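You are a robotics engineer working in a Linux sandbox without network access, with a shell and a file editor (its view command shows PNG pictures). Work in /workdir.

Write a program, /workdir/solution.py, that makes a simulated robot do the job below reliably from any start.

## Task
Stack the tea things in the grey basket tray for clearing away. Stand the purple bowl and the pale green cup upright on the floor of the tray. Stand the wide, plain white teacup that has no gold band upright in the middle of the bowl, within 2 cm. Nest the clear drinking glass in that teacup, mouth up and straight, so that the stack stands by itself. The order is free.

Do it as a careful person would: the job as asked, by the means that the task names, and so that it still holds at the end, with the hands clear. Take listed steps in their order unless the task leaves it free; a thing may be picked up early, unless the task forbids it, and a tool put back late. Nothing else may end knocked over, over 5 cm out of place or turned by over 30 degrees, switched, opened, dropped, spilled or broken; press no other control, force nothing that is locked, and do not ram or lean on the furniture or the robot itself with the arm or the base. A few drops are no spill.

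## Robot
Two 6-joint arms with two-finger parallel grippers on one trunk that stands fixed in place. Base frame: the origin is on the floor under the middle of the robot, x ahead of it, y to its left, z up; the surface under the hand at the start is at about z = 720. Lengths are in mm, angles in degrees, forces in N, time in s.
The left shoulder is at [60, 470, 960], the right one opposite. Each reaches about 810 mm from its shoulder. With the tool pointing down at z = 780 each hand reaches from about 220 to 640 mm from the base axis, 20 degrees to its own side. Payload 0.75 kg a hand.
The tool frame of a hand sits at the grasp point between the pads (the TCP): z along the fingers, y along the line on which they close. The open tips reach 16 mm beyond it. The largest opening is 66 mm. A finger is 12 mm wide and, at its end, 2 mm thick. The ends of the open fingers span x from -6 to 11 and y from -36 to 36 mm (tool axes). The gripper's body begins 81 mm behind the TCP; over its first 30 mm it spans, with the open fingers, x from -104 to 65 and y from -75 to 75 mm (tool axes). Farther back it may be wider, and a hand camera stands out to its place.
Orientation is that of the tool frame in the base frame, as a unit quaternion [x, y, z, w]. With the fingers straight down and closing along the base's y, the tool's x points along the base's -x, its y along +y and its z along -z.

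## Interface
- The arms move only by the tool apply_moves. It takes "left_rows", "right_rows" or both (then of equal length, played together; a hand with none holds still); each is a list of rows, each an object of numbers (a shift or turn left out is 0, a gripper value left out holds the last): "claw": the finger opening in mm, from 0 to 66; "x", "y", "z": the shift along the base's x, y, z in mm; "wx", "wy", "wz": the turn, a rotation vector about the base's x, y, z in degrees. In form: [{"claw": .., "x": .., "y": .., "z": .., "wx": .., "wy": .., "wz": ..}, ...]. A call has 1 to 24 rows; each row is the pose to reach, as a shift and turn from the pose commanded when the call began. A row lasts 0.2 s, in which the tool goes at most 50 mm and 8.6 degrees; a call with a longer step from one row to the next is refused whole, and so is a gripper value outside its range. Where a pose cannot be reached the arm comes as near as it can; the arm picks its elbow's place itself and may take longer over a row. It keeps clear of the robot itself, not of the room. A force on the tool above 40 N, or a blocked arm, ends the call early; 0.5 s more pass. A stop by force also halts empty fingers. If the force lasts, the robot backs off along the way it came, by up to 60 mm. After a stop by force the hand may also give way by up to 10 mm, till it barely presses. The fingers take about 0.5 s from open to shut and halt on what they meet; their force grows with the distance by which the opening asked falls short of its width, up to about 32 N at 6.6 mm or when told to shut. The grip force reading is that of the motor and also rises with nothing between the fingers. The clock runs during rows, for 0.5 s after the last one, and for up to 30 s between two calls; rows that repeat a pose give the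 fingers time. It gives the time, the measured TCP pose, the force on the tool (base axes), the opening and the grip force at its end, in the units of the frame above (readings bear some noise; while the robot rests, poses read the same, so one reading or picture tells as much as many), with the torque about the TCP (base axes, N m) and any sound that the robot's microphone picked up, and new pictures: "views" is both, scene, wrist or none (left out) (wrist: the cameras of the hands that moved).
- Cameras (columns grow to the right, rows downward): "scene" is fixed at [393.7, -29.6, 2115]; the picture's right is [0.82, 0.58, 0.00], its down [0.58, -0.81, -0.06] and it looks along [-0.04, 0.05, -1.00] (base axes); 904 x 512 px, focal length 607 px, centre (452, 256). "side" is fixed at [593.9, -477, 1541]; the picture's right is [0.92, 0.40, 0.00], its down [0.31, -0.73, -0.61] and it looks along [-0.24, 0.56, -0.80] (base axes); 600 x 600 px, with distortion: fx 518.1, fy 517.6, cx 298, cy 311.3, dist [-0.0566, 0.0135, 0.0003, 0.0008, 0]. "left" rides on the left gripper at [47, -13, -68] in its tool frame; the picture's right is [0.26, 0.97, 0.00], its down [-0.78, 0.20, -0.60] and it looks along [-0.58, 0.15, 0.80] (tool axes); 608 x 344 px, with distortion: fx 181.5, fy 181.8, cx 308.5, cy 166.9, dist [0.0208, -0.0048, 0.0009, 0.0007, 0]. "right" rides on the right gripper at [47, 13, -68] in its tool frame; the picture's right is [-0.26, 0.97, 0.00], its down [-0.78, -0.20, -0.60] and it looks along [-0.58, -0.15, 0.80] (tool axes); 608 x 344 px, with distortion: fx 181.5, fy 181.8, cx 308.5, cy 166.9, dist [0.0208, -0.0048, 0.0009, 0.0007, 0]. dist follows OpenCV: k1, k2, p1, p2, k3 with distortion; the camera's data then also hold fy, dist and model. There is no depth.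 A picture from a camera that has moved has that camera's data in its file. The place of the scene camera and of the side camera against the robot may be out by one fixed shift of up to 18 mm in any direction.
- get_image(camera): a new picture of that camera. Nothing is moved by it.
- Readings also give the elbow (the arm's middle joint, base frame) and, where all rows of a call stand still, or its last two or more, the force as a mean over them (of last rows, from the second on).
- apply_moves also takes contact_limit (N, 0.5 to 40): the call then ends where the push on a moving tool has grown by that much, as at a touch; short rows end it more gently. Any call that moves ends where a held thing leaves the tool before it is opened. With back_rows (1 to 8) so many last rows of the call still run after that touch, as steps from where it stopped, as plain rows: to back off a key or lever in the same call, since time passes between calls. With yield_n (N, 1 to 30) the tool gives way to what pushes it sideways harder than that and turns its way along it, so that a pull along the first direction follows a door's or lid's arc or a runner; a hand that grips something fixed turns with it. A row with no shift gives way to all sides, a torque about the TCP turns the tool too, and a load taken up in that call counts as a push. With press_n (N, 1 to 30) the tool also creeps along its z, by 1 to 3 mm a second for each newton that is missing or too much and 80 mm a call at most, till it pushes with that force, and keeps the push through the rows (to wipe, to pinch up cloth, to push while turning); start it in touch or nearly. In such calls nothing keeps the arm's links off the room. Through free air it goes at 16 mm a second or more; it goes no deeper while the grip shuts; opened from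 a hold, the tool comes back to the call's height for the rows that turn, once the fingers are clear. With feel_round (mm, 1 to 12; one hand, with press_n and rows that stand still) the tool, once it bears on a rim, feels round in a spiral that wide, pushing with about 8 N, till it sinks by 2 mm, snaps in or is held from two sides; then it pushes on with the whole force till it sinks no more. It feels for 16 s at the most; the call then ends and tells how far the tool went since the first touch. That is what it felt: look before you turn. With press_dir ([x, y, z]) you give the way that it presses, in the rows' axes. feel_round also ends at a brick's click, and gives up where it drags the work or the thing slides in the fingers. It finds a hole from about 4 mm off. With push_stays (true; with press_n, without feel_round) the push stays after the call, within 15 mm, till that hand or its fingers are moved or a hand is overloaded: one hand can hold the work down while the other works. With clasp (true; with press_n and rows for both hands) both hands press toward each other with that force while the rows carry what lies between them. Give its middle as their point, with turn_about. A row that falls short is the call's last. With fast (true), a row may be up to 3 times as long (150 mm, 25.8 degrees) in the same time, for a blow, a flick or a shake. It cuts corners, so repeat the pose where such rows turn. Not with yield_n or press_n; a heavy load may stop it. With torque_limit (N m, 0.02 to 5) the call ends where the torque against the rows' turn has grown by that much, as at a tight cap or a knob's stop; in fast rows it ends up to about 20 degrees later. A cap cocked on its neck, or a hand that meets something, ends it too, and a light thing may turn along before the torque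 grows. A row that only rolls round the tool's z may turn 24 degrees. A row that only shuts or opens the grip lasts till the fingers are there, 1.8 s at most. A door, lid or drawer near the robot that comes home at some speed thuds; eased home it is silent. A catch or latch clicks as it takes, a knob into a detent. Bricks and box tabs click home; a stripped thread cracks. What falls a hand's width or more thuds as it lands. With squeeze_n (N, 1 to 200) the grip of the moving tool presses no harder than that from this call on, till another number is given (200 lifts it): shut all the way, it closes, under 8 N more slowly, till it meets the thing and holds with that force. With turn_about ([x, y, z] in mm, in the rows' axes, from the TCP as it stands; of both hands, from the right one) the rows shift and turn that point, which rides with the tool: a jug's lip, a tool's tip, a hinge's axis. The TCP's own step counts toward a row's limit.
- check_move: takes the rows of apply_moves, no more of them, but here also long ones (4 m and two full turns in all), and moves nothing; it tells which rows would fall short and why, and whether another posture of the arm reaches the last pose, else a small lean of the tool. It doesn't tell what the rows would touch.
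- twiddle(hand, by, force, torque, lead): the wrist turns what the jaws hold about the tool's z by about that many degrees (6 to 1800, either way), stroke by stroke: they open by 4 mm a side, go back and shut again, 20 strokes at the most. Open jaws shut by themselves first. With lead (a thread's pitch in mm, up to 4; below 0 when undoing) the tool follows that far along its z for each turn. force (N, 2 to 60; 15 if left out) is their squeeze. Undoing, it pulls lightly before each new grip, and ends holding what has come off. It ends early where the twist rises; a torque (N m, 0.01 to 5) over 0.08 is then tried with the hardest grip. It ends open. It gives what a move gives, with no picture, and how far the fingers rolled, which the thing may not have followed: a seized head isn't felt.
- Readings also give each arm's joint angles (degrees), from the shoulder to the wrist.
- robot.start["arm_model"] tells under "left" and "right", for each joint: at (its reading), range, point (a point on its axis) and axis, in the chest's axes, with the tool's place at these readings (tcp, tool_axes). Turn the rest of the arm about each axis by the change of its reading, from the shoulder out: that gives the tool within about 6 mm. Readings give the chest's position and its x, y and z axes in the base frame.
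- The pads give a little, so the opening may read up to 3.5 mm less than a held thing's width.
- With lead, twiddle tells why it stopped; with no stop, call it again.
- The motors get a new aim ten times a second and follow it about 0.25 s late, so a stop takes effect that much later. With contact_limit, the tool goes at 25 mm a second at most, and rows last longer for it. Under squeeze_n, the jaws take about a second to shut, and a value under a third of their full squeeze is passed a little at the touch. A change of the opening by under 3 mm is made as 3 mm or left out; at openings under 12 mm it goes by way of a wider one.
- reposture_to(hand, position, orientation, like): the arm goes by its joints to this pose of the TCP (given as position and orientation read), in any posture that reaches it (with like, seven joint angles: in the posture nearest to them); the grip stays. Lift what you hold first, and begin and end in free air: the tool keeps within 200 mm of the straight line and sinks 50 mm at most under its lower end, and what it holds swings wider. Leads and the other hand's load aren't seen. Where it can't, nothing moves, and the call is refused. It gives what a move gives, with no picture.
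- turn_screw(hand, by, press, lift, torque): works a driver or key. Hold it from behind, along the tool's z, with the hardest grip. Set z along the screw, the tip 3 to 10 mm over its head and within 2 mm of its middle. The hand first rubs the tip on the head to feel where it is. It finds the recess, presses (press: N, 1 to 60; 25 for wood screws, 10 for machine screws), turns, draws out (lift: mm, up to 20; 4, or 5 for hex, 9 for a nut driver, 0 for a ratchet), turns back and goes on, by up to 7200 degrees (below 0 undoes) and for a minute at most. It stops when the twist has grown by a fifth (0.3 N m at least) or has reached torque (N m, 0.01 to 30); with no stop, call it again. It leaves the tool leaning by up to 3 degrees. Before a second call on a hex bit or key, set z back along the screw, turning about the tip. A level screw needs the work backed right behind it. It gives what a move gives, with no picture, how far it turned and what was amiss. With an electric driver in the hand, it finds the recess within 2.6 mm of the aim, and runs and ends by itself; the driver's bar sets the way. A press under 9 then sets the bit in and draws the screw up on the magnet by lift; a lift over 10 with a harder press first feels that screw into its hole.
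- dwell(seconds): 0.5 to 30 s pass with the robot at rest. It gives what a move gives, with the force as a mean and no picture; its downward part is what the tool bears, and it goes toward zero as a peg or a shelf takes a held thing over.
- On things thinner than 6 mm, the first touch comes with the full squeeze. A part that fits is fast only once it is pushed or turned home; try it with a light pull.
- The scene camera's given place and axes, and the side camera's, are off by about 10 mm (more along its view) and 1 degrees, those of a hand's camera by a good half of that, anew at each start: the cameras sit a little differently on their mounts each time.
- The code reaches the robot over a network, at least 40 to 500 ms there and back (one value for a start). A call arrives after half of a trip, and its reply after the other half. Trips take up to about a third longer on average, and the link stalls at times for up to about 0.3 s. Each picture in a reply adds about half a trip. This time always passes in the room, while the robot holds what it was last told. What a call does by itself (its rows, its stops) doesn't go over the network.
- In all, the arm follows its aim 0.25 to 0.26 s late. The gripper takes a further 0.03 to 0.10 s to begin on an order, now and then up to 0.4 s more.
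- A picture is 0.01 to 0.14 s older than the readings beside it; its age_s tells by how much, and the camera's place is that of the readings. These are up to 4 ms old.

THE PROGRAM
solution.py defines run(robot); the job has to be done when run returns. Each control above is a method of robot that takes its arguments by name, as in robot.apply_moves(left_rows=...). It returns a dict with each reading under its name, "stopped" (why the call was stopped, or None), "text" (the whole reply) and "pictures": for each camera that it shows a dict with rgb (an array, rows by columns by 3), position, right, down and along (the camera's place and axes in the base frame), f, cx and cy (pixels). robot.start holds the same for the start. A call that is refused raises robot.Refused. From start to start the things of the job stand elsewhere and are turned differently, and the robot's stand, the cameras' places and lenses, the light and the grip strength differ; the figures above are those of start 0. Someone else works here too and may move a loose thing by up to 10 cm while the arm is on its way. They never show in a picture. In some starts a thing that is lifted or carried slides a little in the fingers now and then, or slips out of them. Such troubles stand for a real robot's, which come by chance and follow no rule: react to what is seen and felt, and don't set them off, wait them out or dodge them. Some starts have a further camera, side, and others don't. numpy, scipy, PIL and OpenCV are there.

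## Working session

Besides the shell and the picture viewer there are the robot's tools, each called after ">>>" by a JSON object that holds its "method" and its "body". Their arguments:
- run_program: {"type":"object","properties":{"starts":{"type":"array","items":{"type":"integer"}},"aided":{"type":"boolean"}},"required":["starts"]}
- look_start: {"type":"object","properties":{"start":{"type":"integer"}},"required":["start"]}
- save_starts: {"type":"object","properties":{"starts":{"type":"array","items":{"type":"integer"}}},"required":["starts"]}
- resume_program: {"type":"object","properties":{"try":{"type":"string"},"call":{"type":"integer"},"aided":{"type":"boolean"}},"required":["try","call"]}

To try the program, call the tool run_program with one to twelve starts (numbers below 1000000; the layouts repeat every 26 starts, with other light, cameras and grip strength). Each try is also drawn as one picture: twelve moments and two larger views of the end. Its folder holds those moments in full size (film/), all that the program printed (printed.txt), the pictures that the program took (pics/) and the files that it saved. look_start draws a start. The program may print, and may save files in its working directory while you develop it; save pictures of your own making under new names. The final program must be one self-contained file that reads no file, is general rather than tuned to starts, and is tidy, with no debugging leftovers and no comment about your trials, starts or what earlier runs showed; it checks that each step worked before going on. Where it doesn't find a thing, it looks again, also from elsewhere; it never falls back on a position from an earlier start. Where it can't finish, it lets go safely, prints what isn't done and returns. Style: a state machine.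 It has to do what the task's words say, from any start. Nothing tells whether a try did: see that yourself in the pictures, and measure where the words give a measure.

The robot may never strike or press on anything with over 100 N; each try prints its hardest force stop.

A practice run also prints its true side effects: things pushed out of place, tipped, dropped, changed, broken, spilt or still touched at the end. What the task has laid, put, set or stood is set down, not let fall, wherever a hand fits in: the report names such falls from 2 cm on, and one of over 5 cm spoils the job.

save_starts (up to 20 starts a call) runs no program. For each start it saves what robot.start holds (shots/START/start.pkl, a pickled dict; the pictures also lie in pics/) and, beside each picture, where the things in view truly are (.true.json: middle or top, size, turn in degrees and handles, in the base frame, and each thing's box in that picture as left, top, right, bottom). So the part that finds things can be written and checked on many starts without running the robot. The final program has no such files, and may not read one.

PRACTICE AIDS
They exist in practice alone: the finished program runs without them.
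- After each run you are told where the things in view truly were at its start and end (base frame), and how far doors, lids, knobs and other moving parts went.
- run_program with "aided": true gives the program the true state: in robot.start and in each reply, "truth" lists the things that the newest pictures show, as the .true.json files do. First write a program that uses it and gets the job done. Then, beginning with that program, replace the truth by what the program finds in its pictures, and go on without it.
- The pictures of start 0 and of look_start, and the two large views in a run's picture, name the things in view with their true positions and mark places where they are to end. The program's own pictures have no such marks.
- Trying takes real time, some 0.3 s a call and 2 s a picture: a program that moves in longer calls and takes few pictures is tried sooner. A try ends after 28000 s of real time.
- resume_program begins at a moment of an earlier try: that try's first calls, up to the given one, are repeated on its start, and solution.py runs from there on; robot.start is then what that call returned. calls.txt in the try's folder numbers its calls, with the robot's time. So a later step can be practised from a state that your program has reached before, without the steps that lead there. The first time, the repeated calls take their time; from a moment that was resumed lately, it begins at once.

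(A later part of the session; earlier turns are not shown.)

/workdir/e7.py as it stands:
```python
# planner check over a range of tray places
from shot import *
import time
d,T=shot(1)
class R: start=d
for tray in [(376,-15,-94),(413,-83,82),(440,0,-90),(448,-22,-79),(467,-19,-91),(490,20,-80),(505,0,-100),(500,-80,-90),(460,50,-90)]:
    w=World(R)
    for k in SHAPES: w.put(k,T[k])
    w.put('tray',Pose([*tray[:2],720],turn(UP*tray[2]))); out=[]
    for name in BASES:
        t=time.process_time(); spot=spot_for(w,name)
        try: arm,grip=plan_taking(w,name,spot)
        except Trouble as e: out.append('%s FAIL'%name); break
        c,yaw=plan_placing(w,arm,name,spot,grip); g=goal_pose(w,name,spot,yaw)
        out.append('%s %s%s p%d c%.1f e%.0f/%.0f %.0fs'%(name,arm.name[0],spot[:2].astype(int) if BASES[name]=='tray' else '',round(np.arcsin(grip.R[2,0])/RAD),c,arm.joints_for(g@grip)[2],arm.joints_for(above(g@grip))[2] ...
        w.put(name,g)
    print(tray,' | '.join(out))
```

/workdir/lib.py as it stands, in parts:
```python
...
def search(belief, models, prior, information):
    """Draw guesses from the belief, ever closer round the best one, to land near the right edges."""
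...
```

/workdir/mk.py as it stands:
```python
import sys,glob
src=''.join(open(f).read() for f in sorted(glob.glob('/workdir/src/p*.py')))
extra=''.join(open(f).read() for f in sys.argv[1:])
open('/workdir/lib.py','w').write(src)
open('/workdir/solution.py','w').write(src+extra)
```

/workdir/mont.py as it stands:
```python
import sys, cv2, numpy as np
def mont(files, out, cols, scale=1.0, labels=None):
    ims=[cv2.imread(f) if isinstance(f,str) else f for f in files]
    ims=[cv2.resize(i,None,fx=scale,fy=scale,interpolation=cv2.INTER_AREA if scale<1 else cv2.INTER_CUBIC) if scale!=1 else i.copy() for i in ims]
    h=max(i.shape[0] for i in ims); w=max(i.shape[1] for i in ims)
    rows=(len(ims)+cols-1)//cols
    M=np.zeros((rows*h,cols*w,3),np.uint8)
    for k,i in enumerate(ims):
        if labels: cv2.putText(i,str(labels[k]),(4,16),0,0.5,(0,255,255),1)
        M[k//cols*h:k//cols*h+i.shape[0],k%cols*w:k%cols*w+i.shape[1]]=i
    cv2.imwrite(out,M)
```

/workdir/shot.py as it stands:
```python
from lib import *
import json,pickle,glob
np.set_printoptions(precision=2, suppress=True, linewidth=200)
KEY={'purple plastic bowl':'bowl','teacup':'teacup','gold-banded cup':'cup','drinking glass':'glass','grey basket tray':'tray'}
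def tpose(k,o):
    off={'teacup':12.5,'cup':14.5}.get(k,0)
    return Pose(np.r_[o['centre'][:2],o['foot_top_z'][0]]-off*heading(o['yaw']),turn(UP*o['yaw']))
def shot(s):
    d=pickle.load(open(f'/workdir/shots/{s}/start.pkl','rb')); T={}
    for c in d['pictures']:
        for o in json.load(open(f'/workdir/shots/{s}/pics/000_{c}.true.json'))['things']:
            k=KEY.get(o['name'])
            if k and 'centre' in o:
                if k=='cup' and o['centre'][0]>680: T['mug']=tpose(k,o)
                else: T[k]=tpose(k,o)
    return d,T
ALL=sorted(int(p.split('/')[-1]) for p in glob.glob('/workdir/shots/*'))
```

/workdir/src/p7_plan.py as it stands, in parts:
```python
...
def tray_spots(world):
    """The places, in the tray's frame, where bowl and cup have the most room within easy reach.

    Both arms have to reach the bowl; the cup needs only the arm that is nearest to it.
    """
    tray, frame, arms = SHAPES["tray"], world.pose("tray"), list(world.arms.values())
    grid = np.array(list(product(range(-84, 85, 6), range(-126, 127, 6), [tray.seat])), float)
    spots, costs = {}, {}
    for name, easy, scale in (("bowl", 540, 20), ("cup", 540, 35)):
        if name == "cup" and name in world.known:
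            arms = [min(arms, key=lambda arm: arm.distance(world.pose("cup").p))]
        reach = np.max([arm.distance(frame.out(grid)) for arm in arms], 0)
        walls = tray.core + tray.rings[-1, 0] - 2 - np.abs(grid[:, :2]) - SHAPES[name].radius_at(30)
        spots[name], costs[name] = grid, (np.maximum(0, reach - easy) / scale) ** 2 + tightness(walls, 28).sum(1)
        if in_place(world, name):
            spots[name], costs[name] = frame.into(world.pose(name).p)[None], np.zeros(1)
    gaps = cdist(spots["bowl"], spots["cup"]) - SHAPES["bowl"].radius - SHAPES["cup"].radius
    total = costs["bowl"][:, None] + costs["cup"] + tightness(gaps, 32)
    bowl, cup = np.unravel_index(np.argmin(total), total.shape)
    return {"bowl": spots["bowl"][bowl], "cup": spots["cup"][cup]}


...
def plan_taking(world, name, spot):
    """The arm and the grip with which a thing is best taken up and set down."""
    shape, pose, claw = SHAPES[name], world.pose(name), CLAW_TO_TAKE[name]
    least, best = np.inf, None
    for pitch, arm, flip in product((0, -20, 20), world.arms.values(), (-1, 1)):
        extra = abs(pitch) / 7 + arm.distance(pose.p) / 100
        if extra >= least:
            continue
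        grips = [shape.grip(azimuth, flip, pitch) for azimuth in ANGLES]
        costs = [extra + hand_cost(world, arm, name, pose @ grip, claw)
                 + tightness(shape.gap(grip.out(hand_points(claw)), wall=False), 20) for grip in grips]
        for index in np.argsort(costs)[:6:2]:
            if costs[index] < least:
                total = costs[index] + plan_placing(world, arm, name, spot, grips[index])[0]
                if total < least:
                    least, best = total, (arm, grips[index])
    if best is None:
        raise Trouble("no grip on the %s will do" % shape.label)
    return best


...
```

```bash
cd /workdir && python3 - <<'EOF'
def sub(f,a,b):
    s=open('/workdir/src/'+f).read(); assert s.count(a)==1,(f,a,s.count(a)); open('/workdir/src/'+f,'w').write(s.replace(a,b))
sub('p7_plan.py','''    for name, easy, scale in (("bowl", 540, 20), ("cup", 540, 35)):''','''    for name, scale in (("bowl", 55), ("cup", 72)):''')
sub('p7_plan.py','''(np.maximum(0, reach - easy) / scale) ** 2''','''(np.maximum(0, reach - 500) / scale) ** 4''')
sub('p7_plan.py','product((0, -20, 20),','product((0, -18, 18, -32, 32),')
sub('p7_plan.py','abs(pitch) / 7 +','(pitch / 13) ** 2 +')
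EOF
python3 mk.py devtools.py; python3 e7.py
```

```text
(376, -15, -94) bowl l[-12 -60] p0 c0.5 e74/69 1s | cup r[60 78] p0 c0.8 e72/65 1s | teacup l p0 c2.5 e77/71 2s | glass r p0 c0.9 e65/56 1s
(413, -83, 82) bowl l[24 66] p0 c1.8 e93/88 1s | cup r[-54 -66] p0 c0.4 e84/78 1s | teacup l p0 c2.9 e62/54 1s | glass r p0 c0.6 e67/59 1s
(440, 0, -90) bowl l[  0 -66] p0 c0.6 e72/66 1s | cup r[60 72] p18 c1.8 e62/55 1s | teacup l p0 c2.4 e67/61 2s | glass r p0 c1.3 e65/56 1s
(448, -22, -79) bowl l[-24 -66] p0 c0.7 e68/62 1s | cup r[60 54] p0 c3.4 e51/41 1s | teacup l p0 c2.6 e62/55 2s | glass r p0 c1.2 e68/59 1s
(467, -19, -91) bowl l[-18 -66] p0 c0.7 e64/58 1s | cup r[60 60] p18 c1.7 e58/51 1s | teacup l p0 c2.6 e62/54 2s | glass r p0 c1.7 e62/53 1s
(490, 20, -80) bowl l[  6 -78] p0 c0.8 e74/68 1s | cup r[72 42] p-32 c2.3 e55/50 2s | teacup l p0 c2.7 e63/56 2s | glass r p0 c2.1 e61/51 1s
(505, 0, -100) bowl l[ 12 -72] p0 c0.8 e69/63 1s | cup r[66 60] p18 c3.3 e53/45 1s | teacup l p0 c3.0 e62/55 1s | glass r p0 c2.9 e56/45 1s
(500, -80, -90) bowl l[-42 -72] p0 c4.5 e82/77 1s | cup r[60 36] p0 c1.5 e61/53 1s | teacup l p0 c5.8 e49/39 1s | glass r p0 c1.3 e66/57 1s
(460, 50, -90) bowl l[ 24 -72] p0 c0.6 e74/69 1s | cup r[72 60] p-32 c1.1 e58/54 2s | teacup l p0 c3.7 e78/71 2s | glass r p0 c2.5 e58/47 1s
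```

```bash
cd /workdir && cat > st.py <<'EOF'
"""short report of runs: troubles, motion errors, final truth"""
import sys,glob,re,pickle,numpy as np
def nums(s): return np.array([float(x) for x in s.split()])
for d in sorted(glob.glob('/workdir/runs/%s*'%sys.argv[1]),key=lambda d:(d.split('/')[-1][:3],int(d.split('start')[-1]))):
    T=open(d+'/trace.txt').read().split('\n')
    E=np.array([nums(re.search(r'err \[(.*?)\]',l).group(1)) for l in T if ' move ' in l and ' v 4 ' not in l])
    elb=min(float(re.search(r'elb (\S+)',l).group(1)) for l in T if ' move ' in l)
    F=max(np.linalg.norm(nums(re.search(r' F \[(.*?)\]',l).group(1))) for l in T if ' move ' in l)
    print('#####',d.split('/')[-1],'calls',T[-2][:4],'rms',np.sqrt((E**2).mean(0)).round(1)[:3],'z %.0f..%.0f'%(E[:,2].min(),E[:,2].max()),'elb',elb,'F %.0f'%F,'pitch',[l.split()[-1] for l in T if ' grip ' in l and 'pitch' in l])
    name=None
    for k,l in enumerate(T):
        if '==' in l: st,name=l.split()[2:4]
        if '!!' in l or re.search(r'locate \w+ \d+ False',l) or 'STOP' in l: print('  ',l[:220])
        if ' held ' in l and st!='lift':
            c=nums(re.search(r'\[(.*?)\]',l).group(1))
            if np.abs(c).max()>2.5: print('  ',st,l[:170])
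    if len(sys.argv)>2:
        for l in T:
            if '==' in l: st,name=l.split()[2:4]
            if st=='check' and ' at ' in l: print('  ',l[:170])
EOF
```

```text
(no output)
```

>>> {"method": "run_program", "body": {"starts": [1,3,5,6,7,8], "aided": true}}

```text
start 1: the program ran to its end; ended at 283 s after 147 calls; force stops 0; side effects: none; picture: runs/013_start1/film.png
truly, at the start (base frame, mm): purple plastic bowl middle [329.0, 299.0, 760.0], turned 62.0 degrees; grey basket tray top [440.0, 0.0, 723.0], turned -90.0 degrees; gold-banded cup middle [435.0, -254.0, 755.0], turned -90.0 degrees; teacup middle [520.0, 228.0, 751.0], turned -90.0 degrees; purple tub top [329.0, 299.0, 724.0], turned 62.0 degrees; drinking glass middle [320.0, -240.0, 774.0], turned -90.0 degrees; teacup top [520.0, 240.0, 727.0], turned -90.0 degrees; grey basket tray middle [440.0, 0.0, 754.0], turned -90.0 degrees; small paper scrap middle [654.0, -23.0, 721.0], its own corners [[649.0, -12.0, 721.0], [649.0, -34.0, 721.0], [659.0, -34.0, 721.0], [659.0, -12.0, 720.0]], 100% lying open; pink tea box lid middle [520.0, -405.0, 765.0], turned 25.0 degrees; pink tea box middle [520.0, -405.0, 743.0], turned 25.0 degrees
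truly, at the end (base frame, mm): purple plastic bowl middle [374.0, -2.0, 763.0], turned 105.0 degrees; grey basket tray top [440.0, 0.0, 723.0], turned -90.0 degrees; gold-banded cup middle [528.0, -54.0, 758.0], turned 16.0 degrees; teacup middle [370.0, -9.0, 758.0], turned -119.0 degrees; purple tub top [374.0, -2.0, 727.0], turned 105.0 degrees; drinking glass middle [376.0, 2.0, 793.0], turned 46.0 degrees; teacup top [376.0, 1.0, 734.0], turned -119.0 degrees; left zip lip middle [231.0, -595.0, 723.0], turned -86.0 degrees; pink tea box lid middle [520.0, -405.0, 765.0], turned 25.0 degrees; clear zip bag middle [298.0, -650.0, 727.0]; middle zip lip middle [235.0, -655.0, 723.0], turned -86.0 degrees; pink tea box middle [520.0, -405.0, 743.0], turned 25.0 degrees; pink sugar box lid middle [565.0, -500.0, 765.0], turned 28.0 degrees; bag clip catch middle [505.0, -572.0, 725.0], turned to -0.0 degrees (shut 0.0, open 35.0); bag clip arm middle [482.0, -613.0, 725.0], turned to 0.0 degrees (shut 0.0, open 70.0); right zip lip middle [239.0, -714.0, 723.0], turned -86.0 degrees
truly, parts that move: bag clip catch turns from 0 (shut) to 35 (open) degrees: -0 at the start, -0 to -0 on the way, -0 at the end; bag clip arm turns from 0 (shut) to 70 (open) degrees: 0 at the start, 0 to 0 on the way, 0 at the end

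start 3: the program ran to its end; ended at 352 s after 158 calls; force stops 0; side effects: teacup tipped; picture: runs/013_start3/film.png
truly, at the start (base frame, mm): purple plastic bowl middle [340.0, 277.0, 760.0], turned -121.0 degrees; grey basket tray top [376.0, -15.0, 723.0], turned -94.0 degrees; gold-banded cup middle [435.0, -254.0, 755.0], turned -90.0 degrees; teacup middle [520.0, 228.0, 751.0], turned -90.0 degrees; purple tub top [340.0, 277.0, 724.0], turned -121.0 degrees; drinking glass middle [320.0, -240.0, 774.0], turned -90.0 degrees; teacup top [520.0, 240.0, 727.0], turned -90.0 degrees; grey basket tray middle [376.0, -15.0, 754.0], turned -94.0 degrees; pink tea box lid middle [520.0, -405.0, 765.0], turned 25.0 degrees; small paper scrap middle [654.0, -23.0, 721.0], its own corners [[649.0, -12.0, 721.0], [649.0, -34.0, 721.0], [659.0, -34.0, 721.0], [659.0, -12.0, 720.0]], 100% lying open; pink tea box middle [520.0, -405.0, 743.0], turned 25.0 degrees
truly, at the end (base frame, mm): purple plastic bowl middle [310.0, 1.0, 763.0], turned -103.0 degrees; grey basket tray top [376.0, -15.0, 723.0], turned -94.0 degrees; gold-banded cup middle [459.0, -75.0, 758.0], turned -10.0 degrees; teacup middle [517.0, 190.0, 749.0], turned -82.0 degrees; purple tub top [310.0, 1.0, 727.0], turned -103.0 degrees; drinking glass middle [320.0, -240.0, 774.0], turned -90.0 degrees; teacup top [496.0, 205.0, 742.0], turned -82.0 degrees; left zip lip middle [231.0, -595.0, 723.0], turned -86.0 degrees; clear zip bag middle [298.0, -650.0, 727.0]; pink tea box lid middle [520.0, -405.0, 765.0], turned 25.0 degrees; middle zip lip middle [235.0, -655.0, 723.0], turned -86.0 degrees; pink tea box middle [520.0, -405.0, 743.0], turned 25.0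 degrees; pink sugar box lid middle [565.0, -500.0, 765.0], turned 28.0 degrees; right zip lip middle [239.0, -714.0, 723.0], turned -86.0 degrees; bag clip arm middle [482.0, -614.0, 725.0], turned to 0.0 degrees (shut 0.0, open 70.0); yellow bag clip middle [483.0, -619.0, 725.0], turned 62.0 degrees
truly, parts that move: bag clip catch turns from 0 (shut) to 35 (open) degrees: -0 at the start, -0 to -0 on the way, -0 at the end; bag clip arm turns from 0 (shut) to 70 (open) degrees: 0 at the start, 0 to 0 on the way, 0 at the end; kettle lid turns from 0 (shut) to 82 (open) degrees: -0 at the start, -0 to -0 on the way, -0 at the end
carry: the left arm was stopped: stopped in row 7 (left hand): the held thing left the tool; the commanded pose is now the measured one
approach: the white teacup is not where it was
approach: the white teacup is not where it was
approach: no grip on the white teacup will do
approach: no grip on the white teacup will do
approach: no grip on the white teacup will do
approach: the white teacup is not where it was
Not done: the white teacup does not stand in the purple bowl.
Not done: the drinking glass does not stand in the white teacup.

start 5: the program ran to its end; ended at 356 s after 167 calls; force stops 0; side effects: none; picture: runs/013_start5/film.png
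truly, at the start (base frame, mm): purple plastic bowl middle [324.0, 354.0, 760.0], turned 135.0 degrees; grey basket tray top [448.0, -22.0, 723.0], turned -79.0 degrees; gold-banded cup middle [435.0, -254.0, 755.0], turned -90.0 degrees; teacup middle [520.0, 228.0, 751.0], turned -90.0 degrees; purple tub top [324.0, 354.0, 724.0], turned 135.0 degrees; drinking glass middle [320.0, -240.0, 774.0], turned -90.0 degrees; teacup top [520.0, 240.0, 727.0], turned -90.0 degrees; grey basket tray middle [448.0, -22.0, 754.0], turned -79.0 degrees; small paper scrap middle [654.0, -23.0, 721.0], its own corners [[649.0, -12.0, 721.0], [649.0, -34.0, 721.0], [659.0, -34.0, 721.0], [659.0, -12.0, 720.0]], 100% lying open; paper napkin middle [627.0, 403.0, 725.0], its own corners [[582.0, 457.0, 724.0], [599.0, 340.0, 725.0], [672.0, 350.0, 725.0], [656.0, 467.0, 725.0]], 100% lying open; paper napkin middle [630.0, 407.0, 724.0], its own corners [[587.0, 461.0, 724.0], [599.0, 344.0, 724.0], [673.0, 352.0, 724.0], [661.0, 469.0, 724.0]], 100% lying open; paper napkin middle [636.0, 399.0, 724.0], its own corners [[600.0, 458.0, 724.0], [599.0, 340.0, 724.0], [673.0, 340.0, 724.0], [674.0, 458.0, 724.0]], 100% lying open; pink tea box lid middle [520.0, -405.0, 765.0], turned 25.0 degrees; pink tea box middle [520.0, -405.0, 743.0], turned 25.0 degrees
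truly, at the end (base frame, mm): purple plastic bowl middle [384.0, -11.0, 763.0], turned -165.0 degrees; grey basket tray top [448.0, -22.0, 723.0], turned -79.0 degrees; gold-banded cup middle [531.0, -61.0, 758.0], turned 29.0 degrees; teacup middle [385.0, -20.0, 758.0], turned -121.0 degrees; purple tub top [384.0, -11.0, 727.0], turned -165.0 degrees; drinking glass middle [389.0, -9.0, 792.0], turned 40.0 degrees; teacup top [392.0, -10.0, 734.0], turned -121.0 degrees; left zip lip middle [231.0, -595.0, 723.0], turned -86.0 degrees; pink tea box lid middle [520.0, -405.0, 765.0], turned 25.0 degrees; clear zip bag middle [298.0, -650.0, 727.0]; middle zip lip middle [235.0, -655.0, 723.0], turned -86.0 degrees; pink tea box middle [520.0, -405.0, 743.0], turned 25.0 degrees; pink sugar box lid middle [565.0, -500.0, 765.0], turned 28.0 degrees; bag clip catch middle [505.0, -572.0, 725.0], turned to -0.0 degrees (shut 0.0, open 35.0); bag clip arm middle [482.0, -614.0, 725.0], turned to 0.0 degrees (shut 0.0, open 70.0); right zip lip middle [239.0, -714.0, 723.0], turned -86.0 degrees
truly, parts that move: bag clip catch turns from 0 (shut) to 35 (open) degrees: -0 at the start, -0 to -0 on the way, -0 at the end; bag clip arm turns from 0 (shut) to 70 (open) degrees: 0 at the start, 0 to 0 on the way, 0 at the end
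approach: the drinking glass is not where it was

start 6: the program ran to its end; ended at 306 s after 146 calls; force stops 0; side effects: none; picture: runs/013_start6/film.png
truly, at the start (base frame, mm): purple plastic bowl middle [340.0, 282.0, 760.0], turned 152.0 degrees; grey basket tray top [467.0, -19.0, 723.0], turned -91.0 degrees; gold-banded cup middle [435.0, -254.0, 755.0], turned -90.0 degrees; teacup middle [520.0, 228.0, 751.0], turned -90.0 degrees; purple tub top [340.0, 282.0, 724.0], turned 152.0 degrees; drinking glass middle [320.0, -240.0, 774.0], turned -90.0 degrees; teacup top [520.0, 240.0, 727.0], turned -90.0 degrees; grey basket tray middle [467.0, -19.0, 754.0], turned -91.0 degrees; paper napkin middle [627.0, 404.0, 725.0], its own corners [[582.0, 457.0, 724.0], [599.0, 340.0, 725.0], [672.0, 350.0, 725.0], [656.0, 467.0, 725.0]], 100% lying open; paper napkin middle [630.0, 407.0, 724.0], its own corners [[587.0, 462.0, 724.0], [599.0, 344.0, 724.0], [673.0, 352.0, 724.0], [660.0, 469.0, 724.0]], 100% lying open; paper napkin middle [636.0, 399.0, 724.0], its own corners [[599.0, 458.0, 724.0], [599.0, 340.0, 724.0], [673.0, 340.0, 724.0], [673.0, 458.0, 724.0]], 100% lying open
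truly, at the end (base frame, mm): purple plastic bowl middle [401.0, -2.0, 763.0], turned -179.0 degrees; grey basket tray top [467.0, -19.0, 723.0], turned -91.0 degrees; gold-banded cup middle [535.0, -81.0, 758.0], turned 3.0 degrees; teacup middle [396.0, -7.0, 758.0], turned -133.0 degrees; purple tub top [401.0, -2.0, 727.0], turned -179.0 degrees; drinking glass middle [405.0, 2.0, 793.0], turned 46.0 degrees; teacup top [405.0, 2.0, 734.0], turned -133.0 degrees; left zip lip middle [231.0, -595.0, 723.0], turned -86.0 degrees; clear zip bag middle [298.0, -650.0, 727.0]; pink tea box lid middle [520.0, -405.0, 765.0], turned 25.0 degrees; middle zip lip middle [235.0, -655.0, 723.0], turned -86.0 degrees; pink tea box middle [520.0, -405.0, 743.0], turned 25.0 degrees; pink sugar box lid middle [565.0, -500.0, 765.0], turned 28.0 degrees; bag clip catch middle [505.0, -572.0, 725.0], turned to -0.0 degrees (shut 0.0, open 35.0); right zip lip middle [239.0, -714.0, 723.0], turned -86.0 degrees; bag clip arm middle [482.0, -613.0, 725.0], turned to 0.0 degrees (shut 0.0, open 70.0)
truly, parts that move: bag clip catch turns from 0 (shut) to 35 (open) degrees: -0 at the start, -0 to -0 on the way, -0 at the end; bag clip arm turns from 0 (shut) to 70 (open) degrees: 0 at the start, 0 to 0 on the way, 0 at the end

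start 7: the program ran to its end; ended at 317 s after 157 calls; force stops 0; side effects: none; picture: runs/013_start7/film.png
truly, at the start (base frame, mm): purple plastic bowl middle [319.0, 280.0, 760.0], turned -168.0 degrees; grey basket tray top [453.0, -52.0, 723.0], turned 93.0 degrees; gold-banded cup middle [435.0, -304.0, 755.0], turned -90.0 degrees; teacup middle [520.0, 178.0, 751.0], turned -90.0 degrees; purple tub top [319.0, 280.0, 724.0], turned -168.0 degrees; drinking glass middle [320.0, -290.0, 774.0], turned -90.0 degrees; teacup top [520.0, 190.0, 727.0], turned -90.0 degrees; grey basket tray middle [453.0, -52.0, 754.0], turned 93.0 degrees
truly, at the end (base frame, mm): purple plastic bowl middle [387.0, -28.0, 763.0], turned 71.0 degrees; grey basket tray top [453.0, -52.0, 723.0], turned 93.0 degrees; gold-banded cup middle [530.0, -106.0, 758.0], turned 1.0 degrees; teacup middle [384.0, -33.0, 758.0], turned -150.0 degrees; purple tub top [387.0, -29.0, 727.0], turned 71.0 degrees; drinking glass middle [394.0, -27.0, 793.0], turned 30.0 degrees; teacup top [394.0, -27.0, 734.0], turned -150.0 degrees; pink tea box lid middle [520.0, -455.0, 765.0], turned 25.0 degrees; left zip lip middle [231.0, -645.0, 723.0], turned -86.0 degrees; pink tea box middle [520.0, -455.0, 743.0], turned 25.0 degrees; clear zip bag middle [298.0, -700.0, 727.0]; middle zip lip middle [235.0, -705.0, 723.0], turned -86.0 degrees; pink sugar box lid middle [565.0, -550.0, 765.0], turned 28.0 degrees; bag clip arm middle [482.0, -663.0, 725.0], turned to 0.0 degrees (shut 0.0, open 70.0); pink sugar box middle [565.0, -550.0, 743.0], turned 28.0 degrees; yellow bag clip middle [483.0, -669.0, 725.0], turned 62.0 degrees
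truly, parts that move: bag clip arm turns from 0 (shut) to 70 (open) degrees: 0 at the start, 0 to 0 on the way, 0 at the end; bag clip catch turns from 0 (shut) to 35 (open) degrees: -0 at the start, -0 to -0 on the way, -0 at the end
approach: the purple bowl is not where it was

start 8: the program ran to its end; ended at 293 s after 156 calls; force stops 0; side effects: none; picture: runs/013_start8/film.png
truly, at the start (base frame, mm): purple plastic bowl middle [364.0, 344.0, 760.0], turned 4.0 degrees; grey basket tray top [400.0, 2.0, 723.0], turned 88.0 degrees; gold-banded cup middle [435.0, -254.0, 755.0], turned -90.0 degrees; teacup middle [520.0, 228.0, 751.0], turned -90.0 degrees; purple tub top [364.0, 344.0, 724.0], turned 4.0 degrees; drinking glass middle [320.0, -240.0, 774.0], turned -90.0 degrees; teacup top [520.0, 240.0, 727.0], turned -90.0 degrees; grey basket tray middle [400.0, 2.0, 754.0], turned 88.0 degrees
truly, at the end (base frame, mm): purple plastic bowl middle [342.0, 2.0, 763.0], turned 14.0 degrees; grey basket tray top [400.0, 2.0, 723.0], turned 88.0 degrees; gold-banded cup middle [495.0, -55.0, 758.0], turned 18.0 degrees; teacup middle [339.0, -5.0, 758.0], turned -123.0 degrees; purple tub top [342.0, 2.0, 727.0], turned 14.0 degrees; drinking glass middle [345.0, 5.0, 793.0], turned 38.0 degrees; teacup top [345.0, 5.0, 734.0], turned -123.0 degrees; left zip lip middle [231.0, -595.0, 723.0], turned -86.0 degrees; clear zip bag middle [298.0, -650.0, 727.0]; pink tea box lid middle [520.0, -405.0, 765.0], turned 25.0 degrees; middle zip lip middle [235.0, -655.0, 723.0], turned -86.0 degrees; pink tea box middle [520.0, -405.0, 743.0], turned 25.0 degrees; pink sugar box lid middle [565.0, -500.0, 765.0],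 turned 28.0 degrees; bag clip catch middle [505.0, -572.0, 725.0], turned to -0.0 degrees (shut 0.0, open 35.0); right zip lip middle [239.0, -714.0, 723.0], turned -86.0 degrees; bag clip arm middle [482.0, -614.0, 725.0], turned to 0.0 degrees (shut 0.0, open 70.0)
truly, parts that move: bag clip catch turns from 0 (shut) to 35 (open) degrees: -0 at the start, -0 to -0 on the way, -0 at the end; bag clip arm turns from 0 (shut) to 70 (open) degrees: 0 at the start, 0 to 0 on the way, 0 at the end
approach: the purple bowl is not where it was
```

```bash
cd /workdir && python3 st.py 013 v
```

```text
##### 013_start1 calls 147  rms [1.3 1.  1.3] z -5..2 elb 44.0 F 32 pitch ['-0', '18', '0', '0']
    52  at bowl [368.3  -3.4 722.8  -0.2  -0.1  45.1] TRUE [373.  -2. 723.] tilt 0 yaw 106.0
    82  at cup [510.1 -58.6 723.9   0.1  -0.   14.7] TRUE [514.1 -58.  723. ] tilt 0 yaw 16.0
   113  at teacup [ 370.3    1.4  727.8    0.    -0.3 -120.2] TRUE [376.1   1.9 727. ] tilt 0 yaw -119.0
   143  at glass [372.2   3.2 738.    0.7  -0.6 135.2] TRUE [376.   2. 738.] tilt 0 yaw 46.0
##### 013_start3 calls 158  rms [1.1 1.3 3.8] z -25..4 elb 37.0 F 33 pitch ['0', '-0', '0']
   100   move left [480.7 220.6 879. ] v 14 err [ -1.4  -1.7 -25.1  -0.7  -0.2  -0.1] F [ 1.6 -1.8  1.2] w 0.0 elb 82 j6 -24 STOP stopped in row 7 (left hand): the held thing left the tool; the commanded pose is now the mea
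   carry 100   move left [480.7 220.6 879. ] v 14 err [ -1.4  -1.7 -25.1  -0.7  -0.2  -0.1] F [ 1.6 -1.8  1.2] w 0.0 elb 82 j6 -24 STOP stopped in row 7 (left hand): the held thin
   100 !! TROUBLE carry the left arm was stopped: stopped in row 7 (left hand): the held thing left the tool; the commanded pose is now the measured oneTraceback (most recent call last):
  File "/workdir/st.py", line 15, in <module>
    c=nums(re.search(r'\[(.*?)\]',l).group(1))
           ^^^^^^^^^^^^^^^^^^^^^^^^^^^^^^^
AttributeError: 'NoneType' object has no attribute 'group'
```

```bash
cd /workdir && sed -i "s/if ' held ' in l and st!='lift':/if re.search(r'\\\\d  held ',l) and st!='lift':/" st.py && python3 st.py 013 v | grep -v start3 | cut -c1-200; awk '/== approach teacup/,0' runs/013_start3/trace.txt | cut -c1-200 | head -42; cat runs/013_start3/printed.txt; python3 - <<'EOF'
import pickle
L=pickle.load(open('/workdir/runs/013_start3/log.pkl','rb'))
for i in (97,98,100): 
    r=L[i][2]; print(i,L[i][0],{k:r[k] for k in r if k.startswith('left') or k in('t','stopped')}); print([l for l in r['text'].split('\n') if not l.startswith(('left','right','chest'))])
print([round(x['z'],1) for x in L[100][1]['left_rows']])
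EOF
```

```text
##### 013_start1 calls 147  rms [1.3 1.  1.3] z -5..2 elb 44.0 F 32 pitch ['-0', '18', '0', '0']
    52  at bowl [368.3  -3.4 722.8  -0.2  -0.1  45.1] TRUE [373.  -2. 723.] tilt 0 yaw 106.0
    82  at cup [510.1 -58.6 723.9   0.1  -0.   14.7] TRUE [514.1 -58.  723. ] tilt 0 yaw 16.0
   113  at teacup [ 370.3    1.4  727.8    0.    -0.3 -120.2] TRUE [376.1   1.9 727. ] tilt 0 yaw -119.0
   143  at glass [372.2   3.2 738.    0.7  -0.6 135.2] TRUE [376.   2. 738.] tilt 0 yaw 46.0
   100   move left [480.7 220.6 879. ] v 14 err [ -1.4  -1.7 -25.1  -0.7  -0.2  -0.1] F [ 1.6 -1.8  1.2] w 0.0 elb 82 j6 -24 STOP stopped in row 7 (left hand): the held thing left the tool; the comman
   100 !! TROUBLE carry the left arm was stopped: stopped in row 7 (left hand): the held thing left the tool; the commanded pose is now the measured one
   105  locate teacup 3 False [513.  245.3 742.6  -0.7   0.  -87.1] TRUE [515.3 202.4 675. ] tilt 58 yaw -82.0
   108  locate teacup 1 False [513.  245.3 742.6  -0.7   0.  -87.1] TRUE [515.3 202.4 675. ] tilt 58 yaw -82.0
   114 !! TROUBLE approach the white teacup is not where it was
   120 !! TROUBLE approach the white teacup is not where it was
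   123  locate teacup 3 False [524.5 200.  719.9   0.    0.  -88. ] TRUE [515.3 202.4 675. ] tilt 58 yaw -82.0
   126  locate teacup 1 False [524.5 200.  719.9   0.    0.  -88. ] TRUE [515.3 202.4 675. ] tilt 58 yaw -82.0
   129  locate teacup 1 False [524.5 200.  719.9   0.    0.  -88. ] TRUE [515.3 202.4 675. ] tilt 58 yaw -82.0
   132  locate teacup 1 False [524.5 200.  719.9   0.    0.  -88. ] TRUE [515.3 202.4 675. ] tilt 58 yaw -82.0
   135  locate teacup 1 False [524.5 200.  719.9   0.    0.  -88. ] TRUE [515.3 202.4 675. ] tilt 58 yaw -82.0
   138  locate teacup 1 False [524.5 200.  719.9   0.    0.  -88. ] TRUE [515.3 202.4 675. ] tilt 58 yaw -82.0
   141  locate teacup 1 False [524.5 200.  719.9   0.    0.  -88. ] TRUE [515.3 202.4 675. ] tilt 58 yaw -82.0
   144  locate teacup 1 False [524.5 200.  719.9   0.    0.  -88. ] TRUE [515.3 202.4 675. ] tilt 58 yaw -82.0
   147 !! TROUBLE approach no grip on the white teacup will do
   149  locate teacup 5 False [ 756.3 -177.9  720.     0.     0.   -92. ] TRUE [515.3 202.4 675. ] tilt 58 yaw -82.0
   149 !! TROUBLE approach no grip on the white teacup will do
   151  locate teacup 7 False [ 756.3 -177.9  720.     0.     0.   -92. ] TRUE [515.3 202.4 675. ] tilt 58 yaw -82.0
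   151 !! TROUBLE approach no grip on the white teacup will do
   155 !! TROUBLE approach the white teacup is not where it was
   158  locate teacup 3 False [239.6 -96.8 723.3   0.    0.  -44. ] TRUE [515.3 202.4 675. ] tilt 58 yaw -82.0
    52  at bowl [309.5  -0.2 722.7  -0.2   0.1  14.8] TRUE [310.   1. 723.] tilt 0 yaw -103.0
    83  at cup [445.6 -69.6 723.7   0.   -0.1 -14.7] TRUE [444.7 -72.5 723. ] tilt 0 yaw -10.0
##### 013_start5 calls 167  rms [1.3 1.1 2. ] z -8..4 elb 47.0 F 31 pitch ['0', '18', '0', '18']
   carry  76  held cup [ 1.6 -4.4 -0.1 -1.6 -1.2 -1.4] [514.6 -69.4 822.1  -0.7  -1.6  28.4] TRUE [520.2 -72.8 821. ] tilt 3 yaw 28.0
   128 !! TROUBLE approach the drinking glass is not where it was
   lower 154  held glass [ 0.7 -3.1 -2.3 -1.1 -0.9 -1. ] [378.7  -5.6 774.2   1.3  -0.5 118.4] TRUE [385. -11. 775.] tilt 1 yaw 40.0
   lower 156  held glass [ 5.7 -0.   0.9 -0.  -3.2 -0.8] [372.3   0.7 751.8   3.1   1.3 119.7] TRUE [382.  -9. 751.] tilt 2 yaw 42.0
    56  at bowl [372.3  -9.8 722.9  -0.2  -0.   59.9] TRUE [381. -13. 723.] tilt 0 yaw -164.0
    89  at cup [511.2 -66.  723.8   0.1  -0.1  29.8] TRUE [518.3 -68.  723. ] tilt 0 yaw 29.0
   119  at teacup [ 375.6   -5.8  727.4    0.    -0.1 -120. ] TRUE [384.9  -8.  727. ] tilt 0 yaw -118.0
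   162  at glass [377.4  -1.7 737.5   2.7  -2.1 119.9] TRUE [389.  -9. 734.] tilt 5 yaw 40.0
##### 013_start6 calls 146  rms [1.1 1.  1.2] z -3..4 elb 46.0 F 31 pitch ['0', '18', '0', '0']
   carry  70  held cup [ 2.8 -2.9  0.5 -1.5 -2.6 -0.5] [526.4 -89.9 822.7  -1.8  -2.3  -1. ] TRUE [522.5 -90.3 820. ] tilt 3 yaw 1.0
    50  at bowl [403.5  -1.2 722.7  -0.2  -0.1  30.3] TRUE [401.  -2. 723.] tilt 0 yaw -179.0
    82  at cup [522.2 -81.1 723.9   0.1  -0.    0.1] TRUE [520.5 -81.8 723. ] tilt 0 yaw 3.0
   112  at teacup [ 406.5    3.   727.1    0.1   -0.1 -135.1] TRUE [405.5   2.1 727. ] tilt 0 yaw -133.0
   142  at glass [406.5   2.3 737.1  -0.4  -0.2 135.2] TRUE [405.   2. 738.] tilt 0 yaw 46.0
##### 013_start7 calls 157  rms [1.  1.  1.6] z -5..7 elb 35.0 F 32 pitch ['0', '0', '0', '18']
    31 !! TROUBLE approach the purple bowl is not where it was
   carry  81  held cup [-0.4 -2.7 -0.3 -2.6  0.1 -0. ] [ 519.5 -110.2  823.5   -2.3    0.2    0. ] TRUE [ 516.5 -110.5  822. ] tilt 1 yaw 2.0
    61  at bowl [ 388.7  -26.   723.2    0.1   -0.2 -119.9] TRUE [386. -29. 723.] tilt 0 yaw 71.0
    91  at cup [ 519.2 -105.4  723.4   -0.    -0.    -0.5] TRUE [ 515.5 -106.3  723. ] tilt 0 yaw 1.0
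   122  at teacup [ 395.6  -25.5  727.9    0.1   -0.1 -150.1] TRUE [393.8 -26.8 727. ] tilt 0 yaw -150.0
   152  at glass [396.  -25.4 737.5   0.8   0.7 120. ] TRUE [394. -27. 738.] tilt 0 yaw 30.0
##### 013_start8 calls 156  rms [1.3 1.1 1.3] z -4..2 elb 46.0 F 32 pitch ['0', '0', '0', '0']
     3  locate tray 1 False [0. 0. 0. 0. 0. 0.] TRUE [400.   2. 720.] tilt 0 yaw 88.0
    32 !! TROUBLE approach the purple bowl is not where it was
   carry 142  held glass [-3.8  2.1 -2.4  0.8  1.2 -1.2] [346.   -1.5 817.3  -1.5   0.7 119.1] TRUE [343.   0. 814.] tilt 3 yaw 37.0
    62  at bowl [345.3   0.9 722.7  -0.1  -0.   14.9] TRUE [342.   2. 723.] tilt 0 yaw 14.0
    92  at cup [485.2 -60.7 723.5  -0.   -0.   15.1] TRUE [481.2 -59.5 723. ] tilt 0 yaw 18.0
   122  at teacup [ 347.5    3.2  727.5   -0.    -0.2 -120.3] TRUE [344.8   5.5 727. ] tilt 0 yaw -123.0
   152  at glass [348.1   5.1 736.2   0.3   0.3 120.2] TRUE [345.   5. 738.] tilt 0 yaw 38.0
 88 == approach teacup cpu 11
 89   move left [482.9 220.8 895. ] v 30 err [ 1.8 -2.  -2.   0.2  0.3  0.1] F [-16.5  12.1  -1.4] w 31.5 elb 77 j6 -24 
 90   fit#110 left tray 54/1.00 bowl 39/0.23 teacup 68/1.00 cup 0/0.00
 90   fit#111 left tray 54/1.00 teacup 68/1.00 cup 0/0.00
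 90  at teacup [516.4 243.9 720.2  -0.   -0.  -88. ] TRUE [520.  240.5 720. ] tilt 0 yaw -90.0
 91   move left [478.1 217.1 841. ] v 20 err [ 0.6  0.2  0.8 -0.1 -0.1  0. ] F [ 3.4 -1.6  6. ] w 31.5 elb 83 j6 -23 
 92   fit#112 left tray 76/0.88 bowl 11/0.45 teacup 70/1.00 cup 0/0.00
 92   fit#113 left tray 76/0.91 teacup 71/1.00 cup 0/0.00
 92  at teacup [515.1 244.5 720.2  -0.   -0.  -88. ] TRUE [520.  240.5 720. ] tilt 0 yaw -90.0
 93   move left [478.8 219.  814.1] v 20 err [-0.6  1.3 -2.1  0.2  0.3  0. ] F [-1.7  0.6  4.9] w 31.5 elb 84 j6 -23 
 94   fit#114 left tray 69/0.86 bowl 0/0.00 teacup 78/1.00 cup 0/0.00
 94  at teacup [515.1 244.9 720.2  -0.   -0.  -88. ] TRUE [520.  240.5 720. ] tilt 0 yaw -90.0
 94  grip left [ 22.6 -34.3  56. ] pitch 0
 94 == take teacup cpu 13
 95   move left [481.6 221.1 776.2] v 8 err [-0.   0.1  0.8  0.  -0.1  0. ] F [ 0.2 -1.3  5.2] w 31.5 elb 85 j6 -22 
 96   fit#115 left tray 59/0.75 bowl 0/0.00 teacup 96/1.00 cup 0/0.00
 96  at teacup [515.  245.4 720.2  -0.   -0.  -88. ] TRUE [520.  240.5 720. ] tilt 0 yaw -90.0
 97  w 2.7 TRUE [518.3 241.5 720. ] tilt 0 yaw -87.0
 97 == lift teacup cpu 13
 98   move left [481.6 221.6 801.3] v 7 err [ 0.3 -0.9 -1.9 -0.2  0.5 -0.2] F [ -1.7   0.3 -11.1] w 2.7 elb 84 j6 -23 
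 99   fit#116 left tray 78/0.86 bowl 0/0.00 cup 50/0.78
 99   fit#117 left teacup 84/1.00
 99  held teacup [-0.6 -1.3 -0.9  0.1 -0.7  1.4] [513.  245.3 742.6  -0.7   0.  -87.1] TRUE [518.3 240.5 741. ] tilt 1 yaw -87.0
 99 == carry teacup cpu 13
100   move left [480.7 220.6 879. ] v 14 err [ -1.4  -1.7 -25.1  -0.7  -0.2  -0.1] F [ 1.6 -1.8  1.2] w 0.0 elb 82 j6 -24 STOP stopped in row 7 (left hand): the held thing left the tool; the commanded
100 !! TROUBLE carry the left arm was stopped: stopped in row 7 (left hand): the held thing left the tool; the commanded pose is now the measured one
100 == recover teacup cpu 14
101   move left [476.3 217.1 893.8] v 8 err [ -2.9   3.7 -15.    0.9   1.4   0.1] F [-0.3  1.6 -8.7] w 0.0 elb 80 j6 -24 
102   fit#118 left tray 96/1.00 bowl 63/0.67 cup 28/1.00
102 == choose teacup cpu 14
103   move left [ 270.  450. 1040.] v 30 err [ 0.1 -0.1 -0.3 -0.   0.1  0.1] F [11.3 -3.6  5.1] w 0.0 elb 119 j6 4 
104   fit#119 scene tray 160/1.00 bowl 77/1.00 cup 31/1.00 glass 82/0.74
105   fit#120 side tray 185/0.95 bowl 75/1.00 cup 41/0.93 glass 109/0.45
105   fit#121 side tray 185/0.95 bowl 75/1.00 cup 41/0.93
105   fit#122 left teacup 0/0.00
105   fit#123 scene teacup 37/0.22
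105   fit#124 side teacup 0/0.00
105   fit#125 left teacup 38/0.37
105   fit#126 scene teacup 33/0.36
105   fit#127 side teacup 43/0.19
105   fit#128 left teacup 0/0.00
105   fit#129 scene teacup 20/0.40
carry: the left arm was stopped: stopped in row 7 (left hand): the held thing left the tool; the commanded pose is now the measured one
approach: the white teacup is not where it was
approach: the white teacup is not where it was
approach: no grip on the white teacup will do
approach: no grip on the white teacup will do
approach: no grip on the white teacup will do
approach: the white teacup is not where it was
Not done: the white teacup does not stand in the purple bowl.
Not done: the drinking glass does not stand in the white teacup.
97 apply_moves {'stopped': None, 't': 202.6, 'left_position': [487.0, 211.3, 777.0], 'left_orientation': [0.518, 0.852, 0.065, 0.037], 'left_wrist_force': [-2.0, 1.4, 6.9], 'left_mean force': [-2.33, 0.99, 6.58], 'left_ft_torque': [0.23, 0.27, 0.07], 'left_grip_width': 2.7, 'left_grasp_force': 32.8, 'left_joint angles': [34.3, 40.8, 0.0, 84.7, -10.0, 51.2, -22.3], 'left_elbow': [259.1, 334.0, 1148.0], "left joints allow a turn about the tool's z of": [150.0, -190.0]}
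['t: 202.6']
98 apply_moves {'stopped': None, 't': 205.0, 'left_position': [487.0, 210.9, 799.9], 'left_orientation': [0.518, 0.853, 0.063, 0.034], 'left_wrist_force': [-1.7, 0.3, -11.1], 'left_ft_torque': [-0.18, -0.26, -0.1], 'left_grip_width': 2.7, 'left_grasp_force': 32.7, 'left_joint angles': [34.2, 38.5, 0.0, 83.8, -9.2, 54.6, -23.3], 'left_elbow': [253.0, 338.9, 1157.9], "left joints allow a turn about the tool's z of": [150.0, -190.0]}
['t: 205.0']
100 apply_moves {'stopped': 'stopped in row 7 (left hand): the held thing left the tool; the commanded pose is now the measured one', 't': 208.4, 'left_position': [486.1, 209.2, 854.9], 'left_orientation': [0.516, 0.853, 0.067, 0.036], 'left_wrist_force': [1.6, -1.8, 1.2], 'left_ft_torque': [0.31, 0.21, 0.06], 'left_grip_width': 0.0, 'left_grasp_force': 26.0, 'left_joint angles': [34.6, 33.2, 0.0, 81.7, -9.0, 61.8, -23.7], 'left_elbow': [236.0, 347.9, 1177.8], "left joints allow a turn about the tool's z of": [150.0, -200.0]}
['t: 208.4', 'stopped in row 7 (left hand): the held thing left the tool; the commanded pose is now the measured one']
[0.0, 4.8, 11.6, 21.3, 33.6, 47.0, 59.3, 69.0, 75.8, 80.6, 80.6]
```

```bash
cd /workdir && python3 - <<'EOF'
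import pickle,numpy as np,cv2
from mont import mont
L=pickle.load(open('/workdir/runs/013_start3/log.pkl','rb'))
ims=[];lab=[]
for i in (99,102,104,105,108,111):
    for c,p in L[i][2]['pictures'].items():
        im=((p['rgb'][...,::-1]/255.)**.7*255).astype(np.uint8)
        if c=='scene': im=cv2.resize(im[150:322,400:704],None,fx=2,fy=2,interpolation=cv2.INTER_CUBIC)
        if c=='side': im=cv2.resize(im[40:212,200:504],None,fx=2,fy=2,interpolation=cv2.INTER_CUBIC)
        ims.append(im); lab.append('%d %s'%(i,c))
mont(ims,'v/a.png',3,1,lab)
for i in range(97,106):
    for o in L[i][2].get('truth',[]):
        if o['name']=='teacup' and 'centre' in o: print(i,L[i][2].get('t'),{k:v for k,v in o.items() if k not in('box','name')})
EOF
```

```text
97 202.6 {'centre': [519.0, 229.0, 751.0], 'size': [112.0, 86.0, 62.0], 'yaw': -87.0, 'tilt': 0, 'foot_top_z': [720.0, 782.0], 'handles': [[522.0, 176.0, 760.0]]}
98 205.0 {'centre': [519.0, 228.0, 773.0], 'size': [112.0, 86.0, 62.0], 'yaw': -87.0, 'tilt': 1, 'foot_top_z': [741.0, 805.0], 'handles': [[521.0, 176.0, 783.0]]}
99 None {'centre': [519.0, 228.0, 773.0], 'size': [112.0, 86.0, 62.0], 'yaw': -87.0, 'tilt': 1, 'foot_top_z': [741.0, 806.0], 'handles': [[522.0, 176.0, 783.0]]}
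100 208.4 {'centre': [517.0, 190.0, 749.0], 'size': [112.0, 86.0, 62.0], 'yaw': -82.0, 'tilt': 58, 'foot_top_z': [675.0, 823.0], 'handles': [[532.0, 144.0, 727.0]]}
101 211.2 {'centre': [517.0, 190.0, 749.0], 'size': [112.0, 86.0, 62.0], 'yaw': -82.0, 'tilt': 58, 'foot_top_z': [675.0, 823.0], 'handles': [[532.0, 144.0, 727.0]]}
102 None {'centre': [517.0, 190.0, 749.0], 'size': [112.0, 86.0, 62.0], 'yaw': -82.0, 'tilt': 58, 'foot_top_z': [675.0, 823.0], 'handles': [[532.0, 144.0, 727.0]]}
103 216.3 {'centre': [517.0, 190.0, 749.0], 'size': [112.0, 86.0, 62.0], 'yaw': -82.0, 'tilt': 58, 'foot_top_z': [675.0, 823.0], 'handles': [[532.0, 144.0, 727.0]]}
104 None {'centre': [517.0, 190.0, 749.0], 'size': [112.0, 86.0, 62.0], 'yaw': -82.0, 'tilt': 58, 'foot_top_z': [675.0, 823.0], 'handles': [[532.0, 144.0, 727.0]]}
105 None {'centre': [517.0, 190.0, 749.0], 'size': [112.0, 86.0, 62.0], 'yaw': -82.0, 'tilt': 58, 'foot_top_z': [675.0, 823.0], 'handles': [[532.0, 144.0, 727.0]]}
```

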